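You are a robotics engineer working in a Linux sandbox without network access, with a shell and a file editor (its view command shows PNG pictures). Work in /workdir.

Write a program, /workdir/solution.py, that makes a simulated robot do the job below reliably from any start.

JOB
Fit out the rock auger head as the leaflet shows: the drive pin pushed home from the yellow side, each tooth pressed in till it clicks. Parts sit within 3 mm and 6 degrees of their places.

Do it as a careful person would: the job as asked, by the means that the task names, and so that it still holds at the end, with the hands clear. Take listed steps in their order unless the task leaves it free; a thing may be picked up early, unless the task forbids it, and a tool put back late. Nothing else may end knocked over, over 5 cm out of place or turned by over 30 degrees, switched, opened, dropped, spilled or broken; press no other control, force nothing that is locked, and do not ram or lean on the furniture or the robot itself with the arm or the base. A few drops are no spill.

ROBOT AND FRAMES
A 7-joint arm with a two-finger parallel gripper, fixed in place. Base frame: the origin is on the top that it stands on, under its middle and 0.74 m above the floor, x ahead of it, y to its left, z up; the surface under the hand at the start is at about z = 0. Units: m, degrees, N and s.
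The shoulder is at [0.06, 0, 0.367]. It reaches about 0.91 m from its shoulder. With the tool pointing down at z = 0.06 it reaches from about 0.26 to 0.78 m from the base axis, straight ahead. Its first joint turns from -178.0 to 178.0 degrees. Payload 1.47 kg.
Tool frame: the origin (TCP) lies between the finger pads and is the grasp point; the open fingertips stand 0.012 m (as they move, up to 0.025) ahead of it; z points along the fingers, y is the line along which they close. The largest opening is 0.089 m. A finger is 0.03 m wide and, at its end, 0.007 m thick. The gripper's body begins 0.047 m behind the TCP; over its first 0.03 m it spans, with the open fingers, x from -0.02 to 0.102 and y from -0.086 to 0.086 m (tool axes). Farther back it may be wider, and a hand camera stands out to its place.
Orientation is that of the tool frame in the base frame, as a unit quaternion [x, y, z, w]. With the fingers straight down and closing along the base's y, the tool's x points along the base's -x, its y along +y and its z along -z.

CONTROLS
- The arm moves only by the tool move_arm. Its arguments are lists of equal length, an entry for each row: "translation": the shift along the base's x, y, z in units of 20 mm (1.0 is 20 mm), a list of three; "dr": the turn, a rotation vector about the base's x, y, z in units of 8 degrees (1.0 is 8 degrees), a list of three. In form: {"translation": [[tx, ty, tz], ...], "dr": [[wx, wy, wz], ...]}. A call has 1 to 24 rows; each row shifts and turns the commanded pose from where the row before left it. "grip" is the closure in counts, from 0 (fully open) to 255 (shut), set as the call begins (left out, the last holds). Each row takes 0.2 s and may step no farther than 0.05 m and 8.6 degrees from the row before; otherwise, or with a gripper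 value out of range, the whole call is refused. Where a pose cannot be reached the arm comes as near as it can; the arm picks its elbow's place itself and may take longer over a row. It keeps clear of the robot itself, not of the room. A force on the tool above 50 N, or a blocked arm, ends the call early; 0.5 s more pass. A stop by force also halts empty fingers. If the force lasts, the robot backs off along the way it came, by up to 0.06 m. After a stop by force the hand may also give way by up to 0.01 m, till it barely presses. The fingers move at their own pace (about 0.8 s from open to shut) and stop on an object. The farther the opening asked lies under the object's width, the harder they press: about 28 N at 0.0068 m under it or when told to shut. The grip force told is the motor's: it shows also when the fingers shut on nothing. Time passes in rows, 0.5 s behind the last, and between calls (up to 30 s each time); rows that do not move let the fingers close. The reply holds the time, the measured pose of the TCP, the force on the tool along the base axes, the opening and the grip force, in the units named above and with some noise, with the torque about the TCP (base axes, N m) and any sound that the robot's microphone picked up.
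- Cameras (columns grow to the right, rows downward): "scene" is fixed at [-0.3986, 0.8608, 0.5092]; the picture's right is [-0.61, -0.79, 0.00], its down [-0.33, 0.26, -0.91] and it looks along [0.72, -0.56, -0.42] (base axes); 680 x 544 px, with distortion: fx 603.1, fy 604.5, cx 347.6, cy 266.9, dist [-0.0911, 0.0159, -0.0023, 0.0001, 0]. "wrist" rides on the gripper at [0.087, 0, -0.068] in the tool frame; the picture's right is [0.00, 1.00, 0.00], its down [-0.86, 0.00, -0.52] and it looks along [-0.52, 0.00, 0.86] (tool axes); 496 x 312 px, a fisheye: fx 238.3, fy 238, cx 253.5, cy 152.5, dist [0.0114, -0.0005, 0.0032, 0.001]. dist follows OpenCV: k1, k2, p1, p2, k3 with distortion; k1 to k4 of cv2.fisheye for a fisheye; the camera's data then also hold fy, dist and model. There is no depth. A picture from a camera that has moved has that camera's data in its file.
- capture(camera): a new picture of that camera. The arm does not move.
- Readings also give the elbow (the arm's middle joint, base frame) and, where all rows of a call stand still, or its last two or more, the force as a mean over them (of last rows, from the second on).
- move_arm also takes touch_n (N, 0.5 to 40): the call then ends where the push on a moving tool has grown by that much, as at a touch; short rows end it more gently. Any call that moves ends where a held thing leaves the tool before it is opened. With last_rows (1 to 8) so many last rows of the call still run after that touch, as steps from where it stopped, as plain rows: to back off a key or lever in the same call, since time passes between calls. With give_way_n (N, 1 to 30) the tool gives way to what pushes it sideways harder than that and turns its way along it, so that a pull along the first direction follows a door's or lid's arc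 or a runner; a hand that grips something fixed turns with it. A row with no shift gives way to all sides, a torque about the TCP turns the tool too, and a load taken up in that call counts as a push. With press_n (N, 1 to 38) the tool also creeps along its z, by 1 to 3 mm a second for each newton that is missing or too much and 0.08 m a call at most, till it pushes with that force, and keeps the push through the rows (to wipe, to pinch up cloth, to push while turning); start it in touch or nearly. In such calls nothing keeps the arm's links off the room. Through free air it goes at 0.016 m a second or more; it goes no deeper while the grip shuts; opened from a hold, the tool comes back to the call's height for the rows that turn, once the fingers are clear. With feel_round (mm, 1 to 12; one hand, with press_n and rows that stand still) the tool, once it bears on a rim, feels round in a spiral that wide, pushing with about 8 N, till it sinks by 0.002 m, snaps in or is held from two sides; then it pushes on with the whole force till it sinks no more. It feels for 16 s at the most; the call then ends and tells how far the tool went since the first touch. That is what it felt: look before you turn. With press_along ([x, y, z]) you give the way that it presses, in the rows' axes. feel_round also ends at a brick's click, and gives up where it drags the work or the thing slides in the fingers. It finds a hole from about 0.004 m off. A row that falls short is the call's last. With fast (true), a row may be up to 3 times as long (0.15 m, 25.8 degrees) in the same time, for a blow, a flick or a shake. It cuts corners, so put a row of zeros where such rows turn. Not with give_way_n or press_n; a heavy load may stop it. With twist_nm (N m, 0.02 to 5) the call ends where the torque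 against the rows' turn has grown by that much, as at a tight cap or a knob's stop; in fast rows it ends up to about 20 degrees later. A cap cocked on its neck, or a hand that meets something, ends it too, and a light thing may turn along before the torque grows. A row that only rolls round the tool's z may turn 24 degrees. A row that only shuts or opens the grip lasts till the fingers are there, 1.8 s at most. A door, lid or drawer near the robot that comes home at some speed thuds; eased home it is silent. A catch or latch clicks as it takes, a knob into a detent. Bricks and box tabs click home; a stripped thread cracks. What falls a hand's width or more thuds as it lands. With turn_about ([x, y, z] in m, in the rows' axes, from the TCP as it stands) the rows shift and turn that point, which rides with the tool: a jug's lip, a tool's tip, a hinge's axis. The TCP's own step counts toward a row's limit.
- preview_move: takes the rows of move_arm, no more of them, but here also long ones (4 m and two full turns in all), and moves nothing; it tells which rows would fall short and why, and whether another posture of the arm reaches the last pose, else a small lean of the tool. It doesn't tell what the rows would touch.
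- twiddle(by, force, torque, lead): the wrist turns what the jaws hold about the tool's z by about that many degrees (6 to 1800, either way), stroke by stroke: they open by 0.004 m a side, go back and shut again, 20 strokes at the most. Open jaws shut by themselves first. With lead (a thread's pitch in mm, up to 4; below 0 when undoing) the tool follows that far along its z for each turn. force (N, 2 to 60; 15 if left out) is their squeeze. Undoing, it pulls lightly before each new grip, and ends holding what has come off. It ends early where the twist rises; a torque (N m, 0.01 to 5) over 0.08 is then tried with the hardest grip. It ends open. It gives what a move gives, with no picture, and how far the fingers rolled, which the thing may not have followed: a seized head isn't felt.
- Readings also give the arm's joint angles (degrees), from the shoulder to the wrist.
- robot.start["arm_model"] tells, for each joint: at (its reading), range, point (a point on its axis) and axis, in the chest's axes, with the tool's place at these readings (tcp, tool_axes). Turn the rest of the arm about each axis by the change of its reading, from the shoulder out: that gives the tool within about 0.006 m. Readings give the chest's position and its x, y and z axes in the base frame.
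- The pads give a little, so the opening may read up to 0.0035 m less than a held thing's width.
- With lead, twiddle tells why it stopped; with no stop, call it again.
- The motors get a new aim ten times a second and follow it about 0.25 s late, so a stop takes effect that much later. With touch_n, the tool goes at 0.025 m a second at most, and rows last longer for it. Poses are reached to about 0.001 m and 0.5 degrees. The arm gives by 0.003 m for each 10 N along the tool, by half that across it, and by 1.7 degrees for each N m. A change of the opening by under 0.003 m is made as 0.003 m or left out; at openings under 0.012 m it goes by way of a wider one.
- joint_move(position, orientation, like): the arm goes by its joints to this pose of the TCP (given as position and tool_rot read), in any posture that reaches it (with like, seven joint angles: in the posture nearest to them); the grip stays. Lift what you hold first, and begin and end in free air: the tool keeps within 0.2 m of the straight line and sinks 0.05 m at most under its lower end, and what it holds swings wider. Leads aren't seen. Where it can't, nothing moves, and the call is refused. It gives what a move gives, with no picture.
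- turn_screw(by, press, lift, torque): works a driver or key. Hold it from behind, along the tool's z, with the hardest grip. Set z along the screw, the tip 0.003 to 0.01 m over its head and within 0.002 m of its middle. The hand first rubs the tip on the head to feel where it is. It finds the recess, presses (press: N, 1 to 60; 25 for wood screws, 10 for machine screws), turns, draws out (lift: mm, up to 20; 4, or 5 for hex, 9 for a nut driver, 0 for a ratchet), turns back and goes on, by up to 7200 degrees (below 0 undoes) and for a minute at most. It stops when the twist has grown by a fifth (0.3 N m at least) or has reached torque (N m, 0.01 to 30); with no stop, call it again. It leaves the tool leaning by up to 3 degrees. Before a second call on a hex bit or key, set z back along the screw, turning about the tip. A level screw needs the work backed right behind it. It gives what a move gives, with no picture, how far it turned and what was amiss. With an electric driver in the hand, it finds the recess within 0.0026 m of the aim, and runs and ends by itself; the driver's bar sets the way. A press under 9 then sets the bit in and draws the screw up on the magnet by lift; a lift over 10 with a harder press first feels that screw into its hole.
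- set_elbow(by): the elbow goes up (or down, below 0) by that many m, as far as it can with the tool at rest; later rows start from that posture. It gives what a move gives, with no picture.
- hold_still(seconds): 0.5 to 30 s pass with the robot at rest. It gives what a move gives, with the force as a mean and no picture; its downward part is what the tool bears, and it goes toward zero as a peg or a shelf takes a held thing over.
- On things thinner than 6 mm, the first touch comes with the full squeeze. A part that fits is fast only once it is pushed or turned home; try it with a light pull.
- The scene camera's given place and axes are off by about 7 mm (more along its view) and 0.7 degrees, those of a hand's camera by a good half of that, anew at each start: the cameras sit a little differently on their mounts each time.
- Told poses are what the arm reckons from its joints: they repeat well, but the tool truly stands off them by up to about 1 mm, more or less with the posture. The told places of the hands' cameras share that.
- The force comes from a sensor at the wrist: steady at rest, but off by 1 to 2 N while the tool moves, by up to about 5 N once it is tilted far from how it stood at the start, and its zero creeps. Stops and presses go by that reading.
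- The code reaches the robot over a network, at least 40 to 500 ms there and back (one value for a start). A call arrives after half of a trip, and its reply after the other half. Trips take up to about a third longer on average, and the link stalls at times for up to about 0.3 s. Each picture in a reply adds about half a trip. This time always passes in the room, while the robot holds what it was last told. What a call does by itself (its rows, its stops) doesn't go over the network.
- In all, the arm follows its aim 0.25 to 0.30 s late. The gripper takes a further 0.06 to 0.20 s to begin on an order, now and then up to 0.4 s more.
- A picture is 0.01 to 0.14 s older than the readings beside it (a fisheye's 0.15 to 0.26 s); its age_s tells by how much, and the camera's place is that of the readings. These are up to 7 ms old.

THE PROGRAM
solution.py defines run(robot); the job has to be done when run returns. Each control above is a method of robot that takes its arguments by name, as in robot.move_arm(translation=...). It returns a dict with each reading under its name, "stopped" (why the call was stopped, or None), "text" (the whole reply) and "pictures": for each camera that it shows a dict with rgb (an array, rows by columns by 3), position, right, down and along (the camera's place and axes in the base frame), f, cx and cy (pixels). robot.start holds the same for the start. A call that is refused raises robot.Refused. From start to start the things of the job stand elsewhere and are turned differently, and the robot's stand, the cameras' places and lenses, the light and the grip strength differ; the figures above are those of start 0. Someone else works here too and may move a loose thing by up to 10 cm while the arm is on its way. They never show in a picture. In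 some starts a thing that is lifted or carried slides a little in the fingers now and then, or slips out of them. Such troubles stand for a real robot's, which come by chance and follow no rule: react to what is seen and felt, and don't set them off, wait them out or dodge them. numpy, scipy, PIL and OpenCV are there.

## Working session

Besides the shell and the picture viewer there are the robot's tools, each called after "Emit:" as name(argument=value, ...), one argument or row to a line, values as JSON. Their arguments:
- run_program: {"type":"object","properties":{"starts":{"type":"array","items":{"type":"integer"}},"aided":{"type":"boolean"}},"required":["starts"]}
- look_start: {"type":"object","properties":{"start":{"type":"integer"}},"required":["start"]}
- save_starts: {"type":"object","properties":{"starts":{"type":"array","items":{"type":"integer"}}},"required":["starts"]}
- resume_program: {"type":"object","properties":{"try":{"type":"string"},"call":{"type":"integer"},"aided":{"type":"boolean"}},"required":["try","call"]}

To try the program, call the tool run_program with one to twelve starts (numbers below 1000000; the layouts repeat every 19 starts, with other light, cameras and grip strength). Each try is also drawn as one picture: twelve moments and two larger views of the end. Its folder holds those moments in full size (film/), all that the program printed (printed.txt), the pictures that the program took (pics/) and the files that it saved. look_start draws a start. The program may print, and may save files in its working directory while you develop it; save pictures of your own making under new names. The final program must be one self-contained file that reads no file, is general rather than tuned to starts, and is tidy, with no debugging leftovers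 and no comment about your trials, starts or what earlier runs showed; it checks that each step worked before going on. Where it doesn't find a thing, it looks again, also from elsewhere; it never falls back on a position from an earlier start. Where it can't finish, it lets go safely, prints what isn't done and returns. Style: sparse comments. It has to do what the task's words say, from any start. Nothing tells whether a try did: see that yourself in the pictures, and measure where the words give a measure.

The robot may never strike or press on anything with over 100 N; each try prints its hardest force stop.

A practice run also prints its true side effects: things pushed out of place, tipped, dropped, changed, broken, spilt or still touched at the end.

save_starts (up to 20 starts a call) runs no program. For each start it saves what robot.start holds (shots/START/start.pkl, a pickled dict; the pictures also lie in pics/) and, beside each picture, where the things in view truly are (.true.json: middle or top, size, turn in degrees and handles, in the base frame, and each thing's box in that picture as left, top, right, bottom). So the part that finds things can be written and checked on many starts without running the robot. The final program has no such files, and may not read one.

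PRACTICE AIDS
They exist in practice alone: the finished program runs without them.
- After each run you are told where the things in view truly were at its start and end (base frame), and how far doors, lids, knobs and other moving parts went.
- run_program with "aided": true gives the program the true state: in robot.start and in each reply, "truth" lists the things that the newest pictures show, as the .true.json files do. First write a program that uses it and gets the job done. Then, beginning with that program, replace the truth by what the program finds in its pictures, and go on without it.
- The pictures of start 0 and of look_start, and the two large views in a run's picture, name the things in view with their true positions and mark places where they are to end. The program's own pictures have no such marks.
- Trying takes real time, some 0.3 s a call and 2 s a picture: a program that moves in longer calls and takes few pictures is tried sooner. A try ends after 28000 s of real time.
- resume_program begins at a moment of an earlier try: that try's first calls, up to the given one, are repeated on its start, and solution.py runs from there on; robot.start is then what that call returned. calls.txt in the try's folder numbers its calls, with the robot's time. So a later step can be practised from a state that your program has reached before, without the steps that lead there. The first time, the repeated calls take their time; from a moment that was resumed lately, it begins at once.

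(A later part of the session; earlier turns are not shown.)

View /workdir/tmp/a.png

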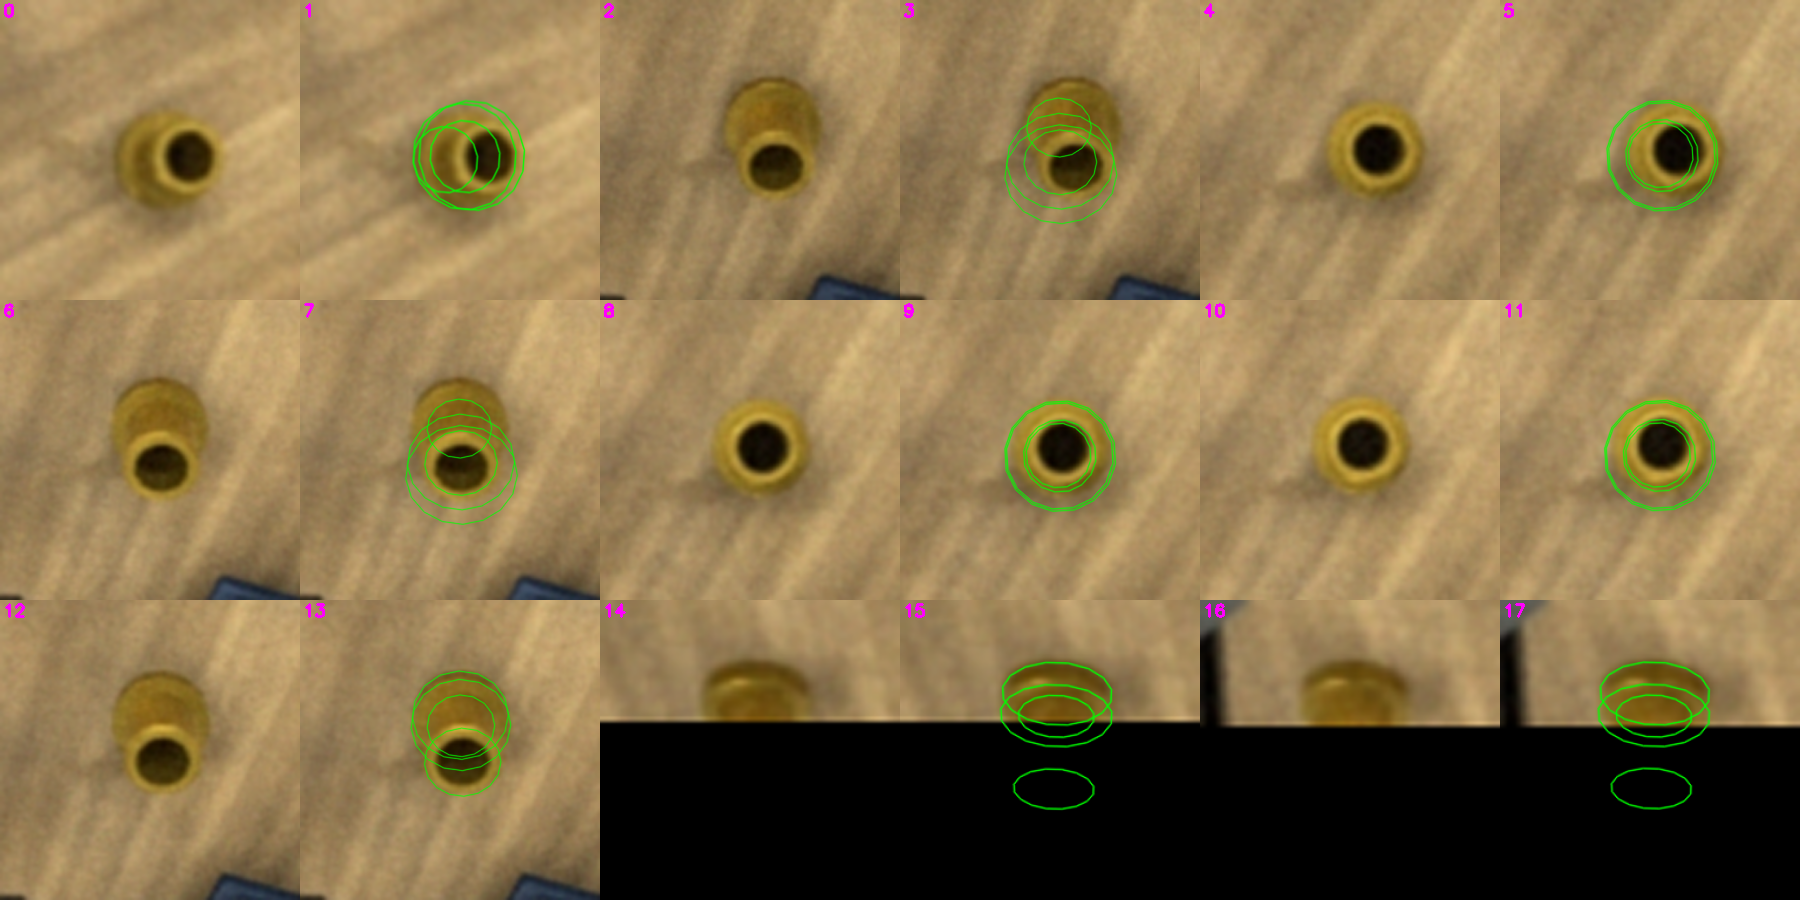

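```bash
cd /workdir; ls; ls dev src; wc -l src/*; cat src/p1_geometry.py src/p2_shapes.py src/p3_arm.py
```

```text
__pycache__
dev
pics
runs
shots
solution.py
src
start0
tmp
dev:
base0.py
build.sh
data.py
fit.py
fix.pkl
fx.pkl
geo.py
head1.py
head2.py
heads.pkl
hook.py
mk.sh
parts.pkl
run_survey.py
run_x1.py
run_x2.py
sol.py
t_ba.py
t_close.py
t_close2.py
t_dbg.py
t_err.py
t_fix.py
t_hand.py
t_head.py
t_look.py
t_parts.py
t_plan.py
t_plan2.py
t_push.py
t_why.py
topv.py
view.py
x_head1.npy
x_head2.npy

src:
p1_geometry.py
p2_shapes.py
p3_arm.py
p4_vision.py
p5_finding.py
p6_scene.py
p7_plan.py
p8_job.py
  171 src/p1_geometry.py
   39 src/p2_shapes.py
  291 src/p3_arm.py
  325 src/p4_vision.py
  161 src/p5_finding.py
  181 src/p6_scene.py
  233 src/p7_plan.py
  293 src/p8_job.py
 1694 total
"""Fits out the rock auger head: collar, pilot point, drive pin, four sleeves, four teeth."""
import itertools

import cv2
import numpy as np
from scipy.spatial.transform import Rotation

MM = 1e-3
EX, EY, EZ = np.eye(3)
DOWN = np.diag([-1.0, 1.0, -1.0])


class Trouble(Exception):
    """A step did not work out."""


# ---------------------------------------------------------------- geometry

def unit(v):
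    v = np.asarray(v, float)
    return v / (np.linalg.norm(v, axis=-1, keepdims=True) + 1e-12)


def spin(vector):
    return Rotation.from_rotvec(vector, degrees=True).as_matrix()


def spin_of(R):
    return Rotation.from_matrix(R).as_rotvec(degrees=True)


def angle(a, b):
    return np.degrees(np.arccos(np.clip(np.dot(unit(a), unit(b)), -1, 1)))


def swing(a, b):
    """The least rotation that takes direction a to b."""
    return spin(unit(np.cross(a, b)) * angle(a, b))


def pose(p=(0, 0, 0), R=None):
    T = np.eye(4)
    T[:3, 3] = p
    if R is not None:
        T[:3, :3] = R
    return T


def turned(axis, degrees):
    return pose(R=spin(np.asarray(axis, float) * degrees))


def shifted(T, by):
    T = T.copy()
    T[..., :3, 3] += by
    return T


def inv(T):
    return np.linalg.inv(T)


def apply(T, P):
    return P @ np.swapaxes(T[..., :3, :3], -1, -2) + (T[..., None, :3, 3] if T.ndim > 2 else T[:3, 3])


def apart(A, B):
    return np.linalg.norm(A[:3, 3] - B[:3, 3]), np.linalg.norm(spin_of(A[:3, :3] @ B[:3, :3].T))


def between(A, B, share):
    turn = spin_of(B[:3, :3] @ A[:3, :3].T)
    return pose(A[:3, 3] + share * (B[:3, 3] - A[:3, 3]), spin(turn * share) @ A[:3, :3])


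class Loft:
    """A convex piece between two level outlines, round (size: radius) or rectangular (half sides), in mm."""

    def __init__(self, colour, z0, z1, size0, size1=None, at=None):
        self.colour, self.round = colour, np.isscalar(size0)
        self.at = np.eye(4) if at is None else at
        self.z = np.array([z0, z1]) * MM
        self.size = np.array([size0, size0 if size1 is None else size1], float) * MM
        t = np.arange(16) * np.pi / 8
        outline = np.c_[np.cos(t), np.sin(t)] * 1.01 if self.round else np.array([[1, -1], [1, 1], [-1, 1], [-1, -1]])
        low, high = (apply(self.at, np.c_[outline * s, np.full(len(outline), z)]) for s, z in zip(self.size, self.z))
        sides = unit(np.cross(np.roll(low, -1, 0) - low, high - low))
        self.normals = np.vstack([sides, -self.at[:3, 2], self.at[:3, 2]])
        self.offsets = np.sum(self.normals * np.vstack([low, low[0], high[0]]), 1)
        self.rings = np.array([low, high])
        self.corners = np.vstack([low, high])
        self.middle = self.corners.mean(0)
        self.radius = np.linalg.norm(self.corners - self.middle, axis=1).max()

    def distance(self, P):
        return (self.normals @ P.T - self.offsets[:, None]).max(0)

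    def hit(self, origin, rays):
        """How far each ray goes till it meets the piece."""
        slope = self.normals @ rays.T
        t = (self.offsets - self.normals @ origin)[:, None] / np.where(np.abs(slope) < 1e-9, 1e-9, slope)
        enter, leave = np.where(slope < 0, t, -np.inf).max(0), np.where(slope >= 0, t, np.inf).min(0)
        return np.where((enter < leave) & (enter > 0), enter, np.inf)

    def skin(self, step):
        def across(a, b):
            return np.linspace(a, b, int(np.ceil(np.linalg.norm(b - a, axis=-1).max() / step)) + 1)

        low, high = self.rings
        ring = np.concatenate([across(self.rings[:, i - 1], self.rings[:, i])[1:] for i in range(len(low))])
        points = [across(ring[:, 0], ring[:, 1]).reshape(-1, 3)]
        for end in (low, high):
            grid = across(end.mean(0) + 0 * end, end) if self.round else across(across(end[0], end[1]), across(end[3], end[2]))
            points.append(grid[1:-1].reshape(-1, 3))
        return np.vstack(points)


def box(colour, x, y, z, at=None):
    middle = pose([np.mean(x) * MM, np.mean(y) * MM, 0])
    return Loft(colour, z[0], z[1], (np.ptp(x) / 2, np.ptp(y) / 2), at=middle if at is None else at @ middle)


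class Shape:
    """Lofts, the holes that show in them (middle, axis, radius in mm) and the skin used against collisions."""

    def __init__(self, lofts, holes=(), step=None):
        self.lofts = lofts
        self.holes = [(np.array(c, float) * MM, unit(a), r * MM) for c, a, r in holes]
        self.corners = np.vstack([piece.corners for piece in lofts])
        self.middle = (self.corners.min(0) + self.corners.max(0)) / 2
        self.radius = np.linalg.norm(self.corners - self.middle, axis=1).max()
        self.points = np.vstack([piece.skin(step * MM) for piece in lofts]) if step else None


class Body:
    """A shape at a pose."""

    def __init__(self, kind, T, shape=None):
        self.kind, self.T, self.shape = kind, T, shape or SHAPES[kind]

    @property
    def middle(self):
        return apply(self.T, self.shape.middle)

    @property
    def axis(self):
        return self.T[:3, 2]

    def distance(self, P, far):
        """Distance of points from the body, capped at far."""
        out = np.full(len(P), far)
        near = np.flatnonzero(np.sum((P - self.middle) ** 2, 1) < (self.shape.radius + far) ** 2)
        local = apply(inv(self.T), P[near])
        for piece in self.shape.lofts if len(near) else ():
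            i = np.flatnonzero(np.sum((local - piece.middle) ** 2, 1) < (piece.radius + far) ** 2)
            if len(i):
                out[near[i]] = np.minimum(out[near[i]], piece.distance(local[i]))
        return out

    def hits(self, origin, rays):
        """Distance along each ray to each loft."""
        origin, rays = apply(inv(self.T), origin), rays @ self.T[:3, :3]
        out = np.full((len(self.shape.lofts), len(rays)), np.inf)
        for k, piece in enumerate(self.shape.lofts):
            to = piece.middle - origin
            i = np.flatnonzero(to @ to - (rays @ to) ** 2 < piece.radius ** 2)
            if len(i):
                out[k, i] = piece.hit(origin, rays[i])
        return out


# ---------------------------------------------------------------- the things (mm; a part's z points out of its seat)

def pocket(side, top, heading):
    return turned(EZ, side) @ pose(np.array(top) * MM) @ turned(EZ, heading) @ turned(EY, 22)


def flight(side, bearing):
    at = turned(EZ, side + bearing) @ pose(min(62 + 0.205 * bearing, 73) * MM * EZ) @ turned(EY, 90)
    half = 7.5 if bearing < 50 else 5.5
    return Loft('grey', 26, 106.5, (half, 7.5), (half, 29), at)


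# The head's x points to its yellow side.
POCKETS = [pocket(side, top, heading) for side in (0, 180)
           for top, heading in (((31.1, -52.9, 119.5), 17.3), ((-19.8, -84.7, 119.5), -23.0))]
WEDGE = np.array([[30, -5.3, 65.3], [106.2, -18.9, 65.0], [106.2, 18.9, 69.1], [30, 5.3, 68.3]]) * MM
LEAFLET_LEAN = turned(EY, -30)

SHAPES = {
    'collar': Shape([Loft('steel', 0, 10, 28)], [((0, 0, 10), EZ, 18)], step=6),
    'pilot': Shape([Loft('orange', 0, 41, (18.8, 18.8)), Loft('orange', 41, 75, (18.8, 18.8), (6.3, 6.3)),
                    Loft('carbide', 75, 86, 5.8, 1.5)],
                   [((19, 0, 22), EX, 5.5), ((-19, 0, 22), -EX, 5.5)], step=7),
    'pin': Shape([Loft('steel', 0.5, 42, 4.5), Loft('red', 42.2, 61.8, (7.7, 7.7))], step=6),
    'sleeve': Shape([Loft('brass', 0, 28, 11.5), Loft('brass', 28, 37, 17)], [((0, 0, 37), EZ, 8.2)], step=6),
    'tooth': Shape([Loft('dark', 0, 26, 7.5), Loft('blue', 26, 32, 14), Loft('blue', 32, 36, 10.5),
                    Loft('blue', 36, 48, 12.5), Loft('blue', 48, 66, 12.5, 6), Loft('carbide', 66, 74, 5, 1.5)], step=6),
    'head': Shape([box('navy', (-70, 70), (-70, 70), (0, 14)), Loft('grey', 0, 92, 28), Loft('grey', 92, 140, (12, 12))]
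                  + [Loft('grey', -48, 0, 18.9, at=T) for T in POCKETS]
                  + [flight(side, bearing) for side in (0, 180) for bearing in range(-35, 130, 30)]),
    'block': Shape([Loft('white', 0, 25, (51, 51)), Loft('tab', 0, 4, (51, 67))],
                   [((x, y, 25), EZ, 8.2) for x in (-31, 31) for y in (-31, 31)]),
    'leaflet': Shape([box('white', (-3, 0), (-210, 210), (0, 305), LEAFLET_LEAN),
                      box('foot', (-193, -2), (-210, 210), (0, 3))]),
    'stand': Shape([box('black', (-135, 137), (-129, 216), (68, 100)),
                    Loft('grey', 0, 70, 95, at=pose([0.04, 0, 0])), Loft('black', 100, 1200, 28, at=pose([-0.095, 0.172, 0]))]),
    'column': Shape([Loft('white', 100, 300, 62, at=pose([0.06, 0, 0])), Loft('white', 290, 430, 85, at=pose([0.06, 0, 0]))]),
}

# ---------------------------------------------------------------- the arm

FULL_OPENING = 0.0888
FIXED = [Body('stand', np.eye(4)), Body('column', np.eye(4))]


def crank(opening):
    return np.arccos((35.47 - (FULL_OPENING - opening) / MM / 2) / 55)


def tip_reach(opening):
    """How far the fingertips stand ahead of the TCP."""
    return (55 * np.sin(crank(opening)) - 29.6) * MM


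def bar(a, b, half):
    along = unit(np.subtract(b, a))
    return Loft('black', 0, np.linalg.norm(np.subtract(b, a)), half, at=pose(np.array(a) * MM, swing(EZ, along)))


class Hand:
    """The gripper at one opening: its shape, and skin points with the margin that each needs."""
    made = {}

    @classmethod
    def at(cls, opening):
        key = round(opening / MM)
        if key not in cls.made:
            cls.made[key] = cls(key * MM)
        return cls.made[key]

    def __init__(self, opening):
        w, e, a = opening / MM / 2, tip_reach(opening) / MM, crank(opening) - np.radians(31.5)
        knee = (35 + 49 * np.cos(a), -91 + 49 * np.sin(a))
        fingers, links = [], []
        for s in (-1, 1):
            fingers += [box('black', (-15, 15), (s * w, s * (w + 7)), (e - 38, e)),
                        box('black', (-9, 9), (s * (w + 7), s * (w + 13.5)), (e - 40, e - 10))]
            joints = [(0, s * (w + 10), e - 46), (0, s * (w + 26), e - 61), (0, s * knee[0], knee[1]), (0, s * 35, -91)]
            links += [box('black', (-16, 16), (s * (w + 2), s * (w + 17)), (e - 70, e - 38))]
            links += [bar(p, q, (8, 7)) for p, q in zip(joints, joints[1:])]
        body = [Loft('white', -85, -47, (32, 56), (21, 54)), Loft('white', -150, -85, (39, 48), (34, 56)),
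                Loft('white', -245, -150, 48), box('black', (-58, -30), (-21, 21), (-122, -80)),
                box('black', (74, 108), (-17, 17), (-102, -65)), bar((35, 0, -126), (90, 0, -85), (6, 8))]
        self.shape = Shape(fingers + links)
        groups = [(fingers, 4.5, 0), (links, 9, 2), (body, 14, 5)]
        skins = [np.vstack([piece.skin(step * MM) for piece in pieces]) for pieces, step, _ in groups]
        self.points = np.vstack(skins)
        self.margins = np.concatenate([np.full(len(p), group[2] * MM) for p, group in zip(skins, groups)])
        self.corners = np.vstack([piece.corners for piece in fingers + links + body])


def clearance(Ts, points, bodies, margins=0.0, far=0.02, table=True):
    """For each pose, the least room between the points and the bodies."""
    P = apply(Ts, points)
    flat = P.reshape(-1, 3)
    room = np.minimum(flat[:, 2], far) if table else np.full(len(flat), far)
    low, high = flat.min(0), flat.max(0)
    for body in bodies:
        if np.linalg.norm(np.clip(body.middle, low, high) - body.middle) < body.shape.radius + far:
            room = np.minimum(room, body.distance(flat, far))
    return (room.reshape(P.shape[:2]) - margins).min(1)


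def hand_room(Ts, opening, bodies, far=0.02, table=True):
    hand = Hand.at(opening)
    return clearance(Ts, hand.points, bodies, hand.margins, far, table)


class Kinematics:
    def __init__(self, start):
        model, chest = start['arm_model'], np.array(start['chest position'])
        self.at, self.limits = np.array(model['at']), np.array(model['range'])
        self.points, self.axes = np.array(model['point']) + chest, unit(model['axis'])
        self.tool = pose(model['tcp'] + chest, Rotation.from_matrix(np.array(model['tool_axes']).T).as_matrix())
        self.cross = [np.cross(np.eye(3), a) for a in self.axes]

    def chain(self, Q):
        """Tool poses, joint points and joint axes for rows of joint angles."""
        turn = np.radians(Q - self.at)
        R, t = np.tile(np.eye(3), (len(Q), 1, 1)), np.zeros((len(Q), 3))
        points, axes = np.zeros((2, len(Q), 7, 3))
        for j, K in enumerate(self.cross):
            points[:, j], axes[:, j] = R @ self.points[j] + t, R @ self.axes[j]
            R = R @ (np.eye(3) + np.sin(turn[:, j, None, None]) * K + (1 - np.cos(turn[:, j, None, None])) * (K @ K))
            t = points[:, j] - R @ self.points[j]
        T = np.tile(np.eye(4), (len(Q), 1, 1))
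        T[:, :3, :3], T[:, :3, 3] = R, t
        return T @ self.tool, points, axes

    def seed(self, Ts, elbow):
        wrist = Ts[:, :3, 3] - 0.247 * Ts[:, :3, 2] - self.points[1]
        azimuth = np.degrees(np.arctan2(wrist[:, 1], wrist[:, 0]))
        out = np.clip(np.hypot(wrist[:, 0], wrist[:, 1]), 0.25, 0.7)
        Q = np.zeros((len(Ts), 7)) + [0, 0, elbow, 0, 0, 50, 0]
        Q[:, 1], Q[:, 3] = 150 * (out - 0.36), 140 - 200 * (out - 0.3)
        Q[:, 0] = azimuth - 0.85 * elbow
        local = np.swapaxes(self.chain(Q)[0][:, :3, :3], 1, 2) @ Ts[:, :3, :3]
        Q[:, 6] = np.degrees(np.arctan2(local[:, 1, 0] - local[:, 0, 1], local[:, 0, 0] + local[:, 1, 1]))
        return Q

    def solve(self, Ts, Q, rounds=20):
        """Joint angles for tool poses, with the third joint kept as it is in Q."""
        Q, free = Q.copy(), [0, 1, 3, 4, 5, 6]
        miss, live = np.zeros(len(Q)), np.arange(len(Q))
        for _ in range(rounds):
            T, points, axes = self.chain(Q[live])
            turn = Rotation.from_matrix(Ts[live, :3, :3] @ np.swapaxes(T[:, :3, :3], 1, 2)).as_rotvec()
            error = np.c_[Ts[live, :3, 3] - T[:, :3, 3], 0.25 * turn]
            miss[live] = np.linalg.norm(error, axis=1)
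            J = np.concatenate([np.cross(axes, T[:, None, :3, 3] - points), 0.25 * axes], 2)[:, free]
            step = np.degrees(np.linalg.solve(J @ np.swapaxes(J, 1, 2) + 1e-4 * np.eye(6), J @ error[..., None]))[..., 0]
            Q[np.ix_(live, free)] += step / np.maximum(1, np.abs(step).max(1, keepdims=True) / 20)
            Q[:, 3] = np.maximum(Q[:, 3], 26)
            live = live[miss[live] > 1e-4]
            if not len(live):
                break
        return Q, miss < 5e-4

    def strain(self, Q):
        """0 for an easy posture, more near limits, the stretched arm, the straight wrist or the stand; inf beyond."""
        gap = np.minimum(Q - self.limits[:, 0], self.limits[:, 1] - Q)
        _, points, axes = self.chain(Q)
        spheres = [(points[:, 3], 0.075), (points[:, 4], 0.06), (points[:, 6], 0.05)]
        spheres += [(points[:, 4] - t * axes[:, 4], 0.05) for t in (0.08, 0.16, 0.24, 0.32)]
        room = np.min([FIXED[0].distance(p, 0.2) - r for p, r in spheres]
                      + [FIXED[1].distance(p, 0.2) - r for p, r in spheres[1:4]], 0)
        slack = np.c_[(gap[:, [0, 1, 2, 4, 5, 6]].min(1) - 8) / 25, (gap[:, 3] - 5) / 12, (Q[:, 3] - 31) / 18,
                      (np.abs(Q[:, 5]) - 6) / 22, (room - 0.005) / 0.04]
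        return np.where(slack.min(1) > 0, np.sum((1 - np.minimum(slack, 1)) ** 2, 1) + 0.3 * (Q[:, 5] < 0), np.inf)

    def link_room(self, Q, bodies):
        _, points, axes = self.chain(Q)
        spheres = [(points[:, 4], 0.075), (points[:, 6], 0.06)]
        spheres += [(points[:, 4] - t * axes[:, 4], 0.055) for t in (0.08, 0.16, 0.24)]
        return np.min([np.minimum(b.distance(p, 0.12), p[:, 2]) - r for p, r in spheres for b in bodies or FIXED[:1]], 0)

    def reach(self, chains, bodies=()):
        """Postures along chains of poses (n, k, 4, 4) and the strain of each chain."""
        best, cost = np.zeros(chains.shape[:2] + (7,)), np.full(len(chains), np.inf)
        for elbow in (0, 35, -35):
            i = np.flatnonzero(cost > 0.4)
            if not len(i):
                break
            Q, path, total = self.seed(chains[i, 0], elbow), [], np.full(len(i), 0.2 * (elbow != 0))
            worst = np.zeros(len(i))
            for k in range(chains.shape[1]):
                last, ok, live = Q, np.zeros(len(i), bool), np.isfinite(total + worst)
                Q = Q.copy()
                if live.any():
                    Q[live], ok[live] = self.solve(chains[i[live], k], Q[live], 12 if k else 24)
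                if k:
                    total += np.maximum(np.abs(Q - last).max(1) - 35, 0) / 25
                if ok.any():
                    worst[ok] = np.maximum(worst[ok], self.strain(Q[ok]))
                    ok[ok] = self.link_room(Q[ok], bodies) > 0
                total[~ok] = np.inf
                path.append(Q)
            better = total + worst < cost[i]
            best[i[better]], cost[i[better]] = np.stack(path, 1)[better], (total + worst)[better]
        return best, cost


class Arm:
    """Moves of the tool. T is its measured pose, aim the pose that it was last sent to."""

    def __init__(self, robot):
        self.robot, self.kin = robot, Kinematics(robot.start)
        self.clicks = 0
        self.note(robot.start)
        self.aim, self.arrivals = self.T, 1

    def note(self, reply):
        self.reply = reply
        self.T = pose(reply['position'], Rotation.from_quat(reply['tool_rot']).as_matrix())
        self.q, self.opening = np.array(reply['joint angles']), reply['grip_width']
        self.clicks += any(word in str(reply.get('heard', '')) for word in ('snap', 'click'))

    def rows(self, poses):
        poses = [self.aim] + list(poses)
        return {'translation': [((b[:3, 3] - a[:3, 3]) / 0.02).tolist() for a, b in zip(poses, poses[1:])],
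                'dr': [(spin_of(b[:3, :3] @ a[:3, :3].T) / 8).tolist() for a, b in zip(poses, poses[1:])]}

    def allows(self, poses):
        try:
            return 'fall short' not in self.robot.preview_move(**self.rows(poses))['text']
        except self.robot.Refused:
            return False

    def send(self, poses, **options):
        """One call of rows; tells whether the tool got there. The scatter of arrivals is averaged out of the aim."""
        self.note(self.robot.move_arm(**self.rows(poses + poses[-1:]), **options))
        shift, turn = apart(self.T, poses[-1])
        self.arrivals = 1 if self.reply['stopped'] or shift > 0.003 or turn > 2 else min(self.arrivals + 1, 4)
        self.aim = between(poses[-1], self.T, 1 / self.arrivals)
        return not self.reply['stopped'] and shift < 0.008 and turn < 4

    def follow(self, poses, step=0.04, **options):
        """Runs through the poses, easing in and out."""
        poses = [self.aim] + list(poses)
        spans = [max(d / step, a / 7.5, 1e-6) for d, a in map(apart, poses, poses[1:])]
        marks = np.r_[0, np.cumsum(spans)]
        pace = np.r_[0.5, np.ones(int(marks[-1])), 0.6, 0.25]
        dense = []
        for s in np.cumsum(pace) / pace.sum() * marks[-1]:
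            k = min(np.searchsorted(marks, s, 'right') - 1, len(spans) - 1)
            dense.append(between(poses[k], poses[k + 1], (s - marks[k]) / spans[k]))
        while dense:
            chunk, dense = dense[:23], dense[23:]
            if not self.send(chunk, **options):
                return False
            if dense and max(np.divide(apart(self.aim, dense[0]), (0.049, 8.4))) > 1:
                dense.insert(0, between(self.aim, dense[0], 0.5))
        return True

    def go(self, poses, step=0.02, **options):
        if not self.follow(poses, step, **options):
            raise Trouble('a move was cut short (%s)' % (self.reply['stopped'] or 'out of reach'))

    def touch(self, poses, force=4, step=0.003):
        """Runs through the poses till something is met; tells whether it was."""
        return not self.follow(poses, step, touch_n=force)

    def press(self, direction, force, seconds, **options):
        self.note(self.robot.move_arm(**self.rows([self.aim] * round(seconds / 0.2)), press_n=force,
                                      press_along=direction.tolist(), **options))
        self.aim, self.arrivals = self.T, 1

    def ease(self, direction):
        """Takes the push off after a press."""
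        self.press(direction, 1.5, 1.4, give_way_n=2)

    def grip(self, opening):
        counts = int(np.clip(round(255 * (1 - opening / FULL_OPENING)), 0, 255))
        self.note(self.robot.move_arm(**self.rows([self.aim] * 2), grip=counts))

    def route(self, goal, bodies, load):
        """A path in joint space on which hand, load and arm stay clear."""
        def raised(q, height):
            T = self.kin.chain(q[None])[0]
            flat = T[0, :2, 3] - self.kin.points[1, :2]
            T[0, :2, 3] += unit(flat) * (np.clip(np.linalg.norm(flat), 0.32, 0.6) - np.linalg.norm(flat))
            T[0, 2, 3] = max(T[0, 2, 3], height)
            return self.kin.solve(T, q[None])[0][0]

        def room(Q):
            Ts = self.kin.chain(Q)[0]
            free = np.minimum(hand_room(Ts, self.opening, bodies + FIXED, 0.04), self.kin.link_room(Q, bodies) + 0.02)
            return free if load is None else np.minimum(free, clearance(Ts, load, bodies + FIXED, far=0.04))

        ends = room(np.array([self.q, goal]))
        ways = [[]]
        for height in (0.16, 0.24, 0.32, 0.4):
            a, b = raised(self.q, height), raised(goal, height)
            ways += [[raised((self.q + goal) / 2, height)], [a, b]]
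        best = (-0.012, None)
        for way in ways:
            stops = [self.q] + way + [goal]
            Q = np.vstack([np.linspace(a, b, int(max(np.abs(b - a) / [2, 2, 2, 2.5, 5, 4, 8])) + 2)[1:]
                           for a, b in zip(stops, stops[1:])])
            P = self.kin.chain(Q)[0][:, :3, 3]
            want = np.min([np.full(len(P), 0.025)] + [end - 0.001 + 0.2 * np.linalg.norm(P - p, axis=1)
                                                      for end, p in zip(ends, (self.T[:3, 3], P[-1]))], 0)
            free = room(Q)
            lack = (free - want).min() if free.min() > min(ends.min() - 0.001, 0.004) else -1
            if lack >= 0:
                return Q
            if lack > best[0]:
                best = (lack, Q)
        if best[1] is None:
            raise Trouble('no clear way')
        return best[1]

    def set_posture(self, q, T):
        try:
            self.note(self.robot.joint_move(position=T[:3, 3].tolist(), like=q.tolist(),
                                            orientation=Rotation.from_matrix(T[:3, :3]).as_quat().tolist()))
        except self.robot.Refused:
            return
        self.aim, self.arrivals = (T, 3) if apart(self.T, T)[0] < 0.003 else (self.T, 1)

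    def travel(self, q, T, bodies, load=None):
        """Goes round everything to the pose T, in the posture q."""
        poses = list(self.kin.chain(self.route(q, bodies, load))[0][:-1]) + [T]
        if self.allows(poses[::-(len(poses) // 20 + 1)][::-1]) and self.follow(poses):
            if np.abs(self.q - q).max() > 25:
                self.set_posture(q, T)
            return
        raise Trouble('the arm cannot go that way')
```

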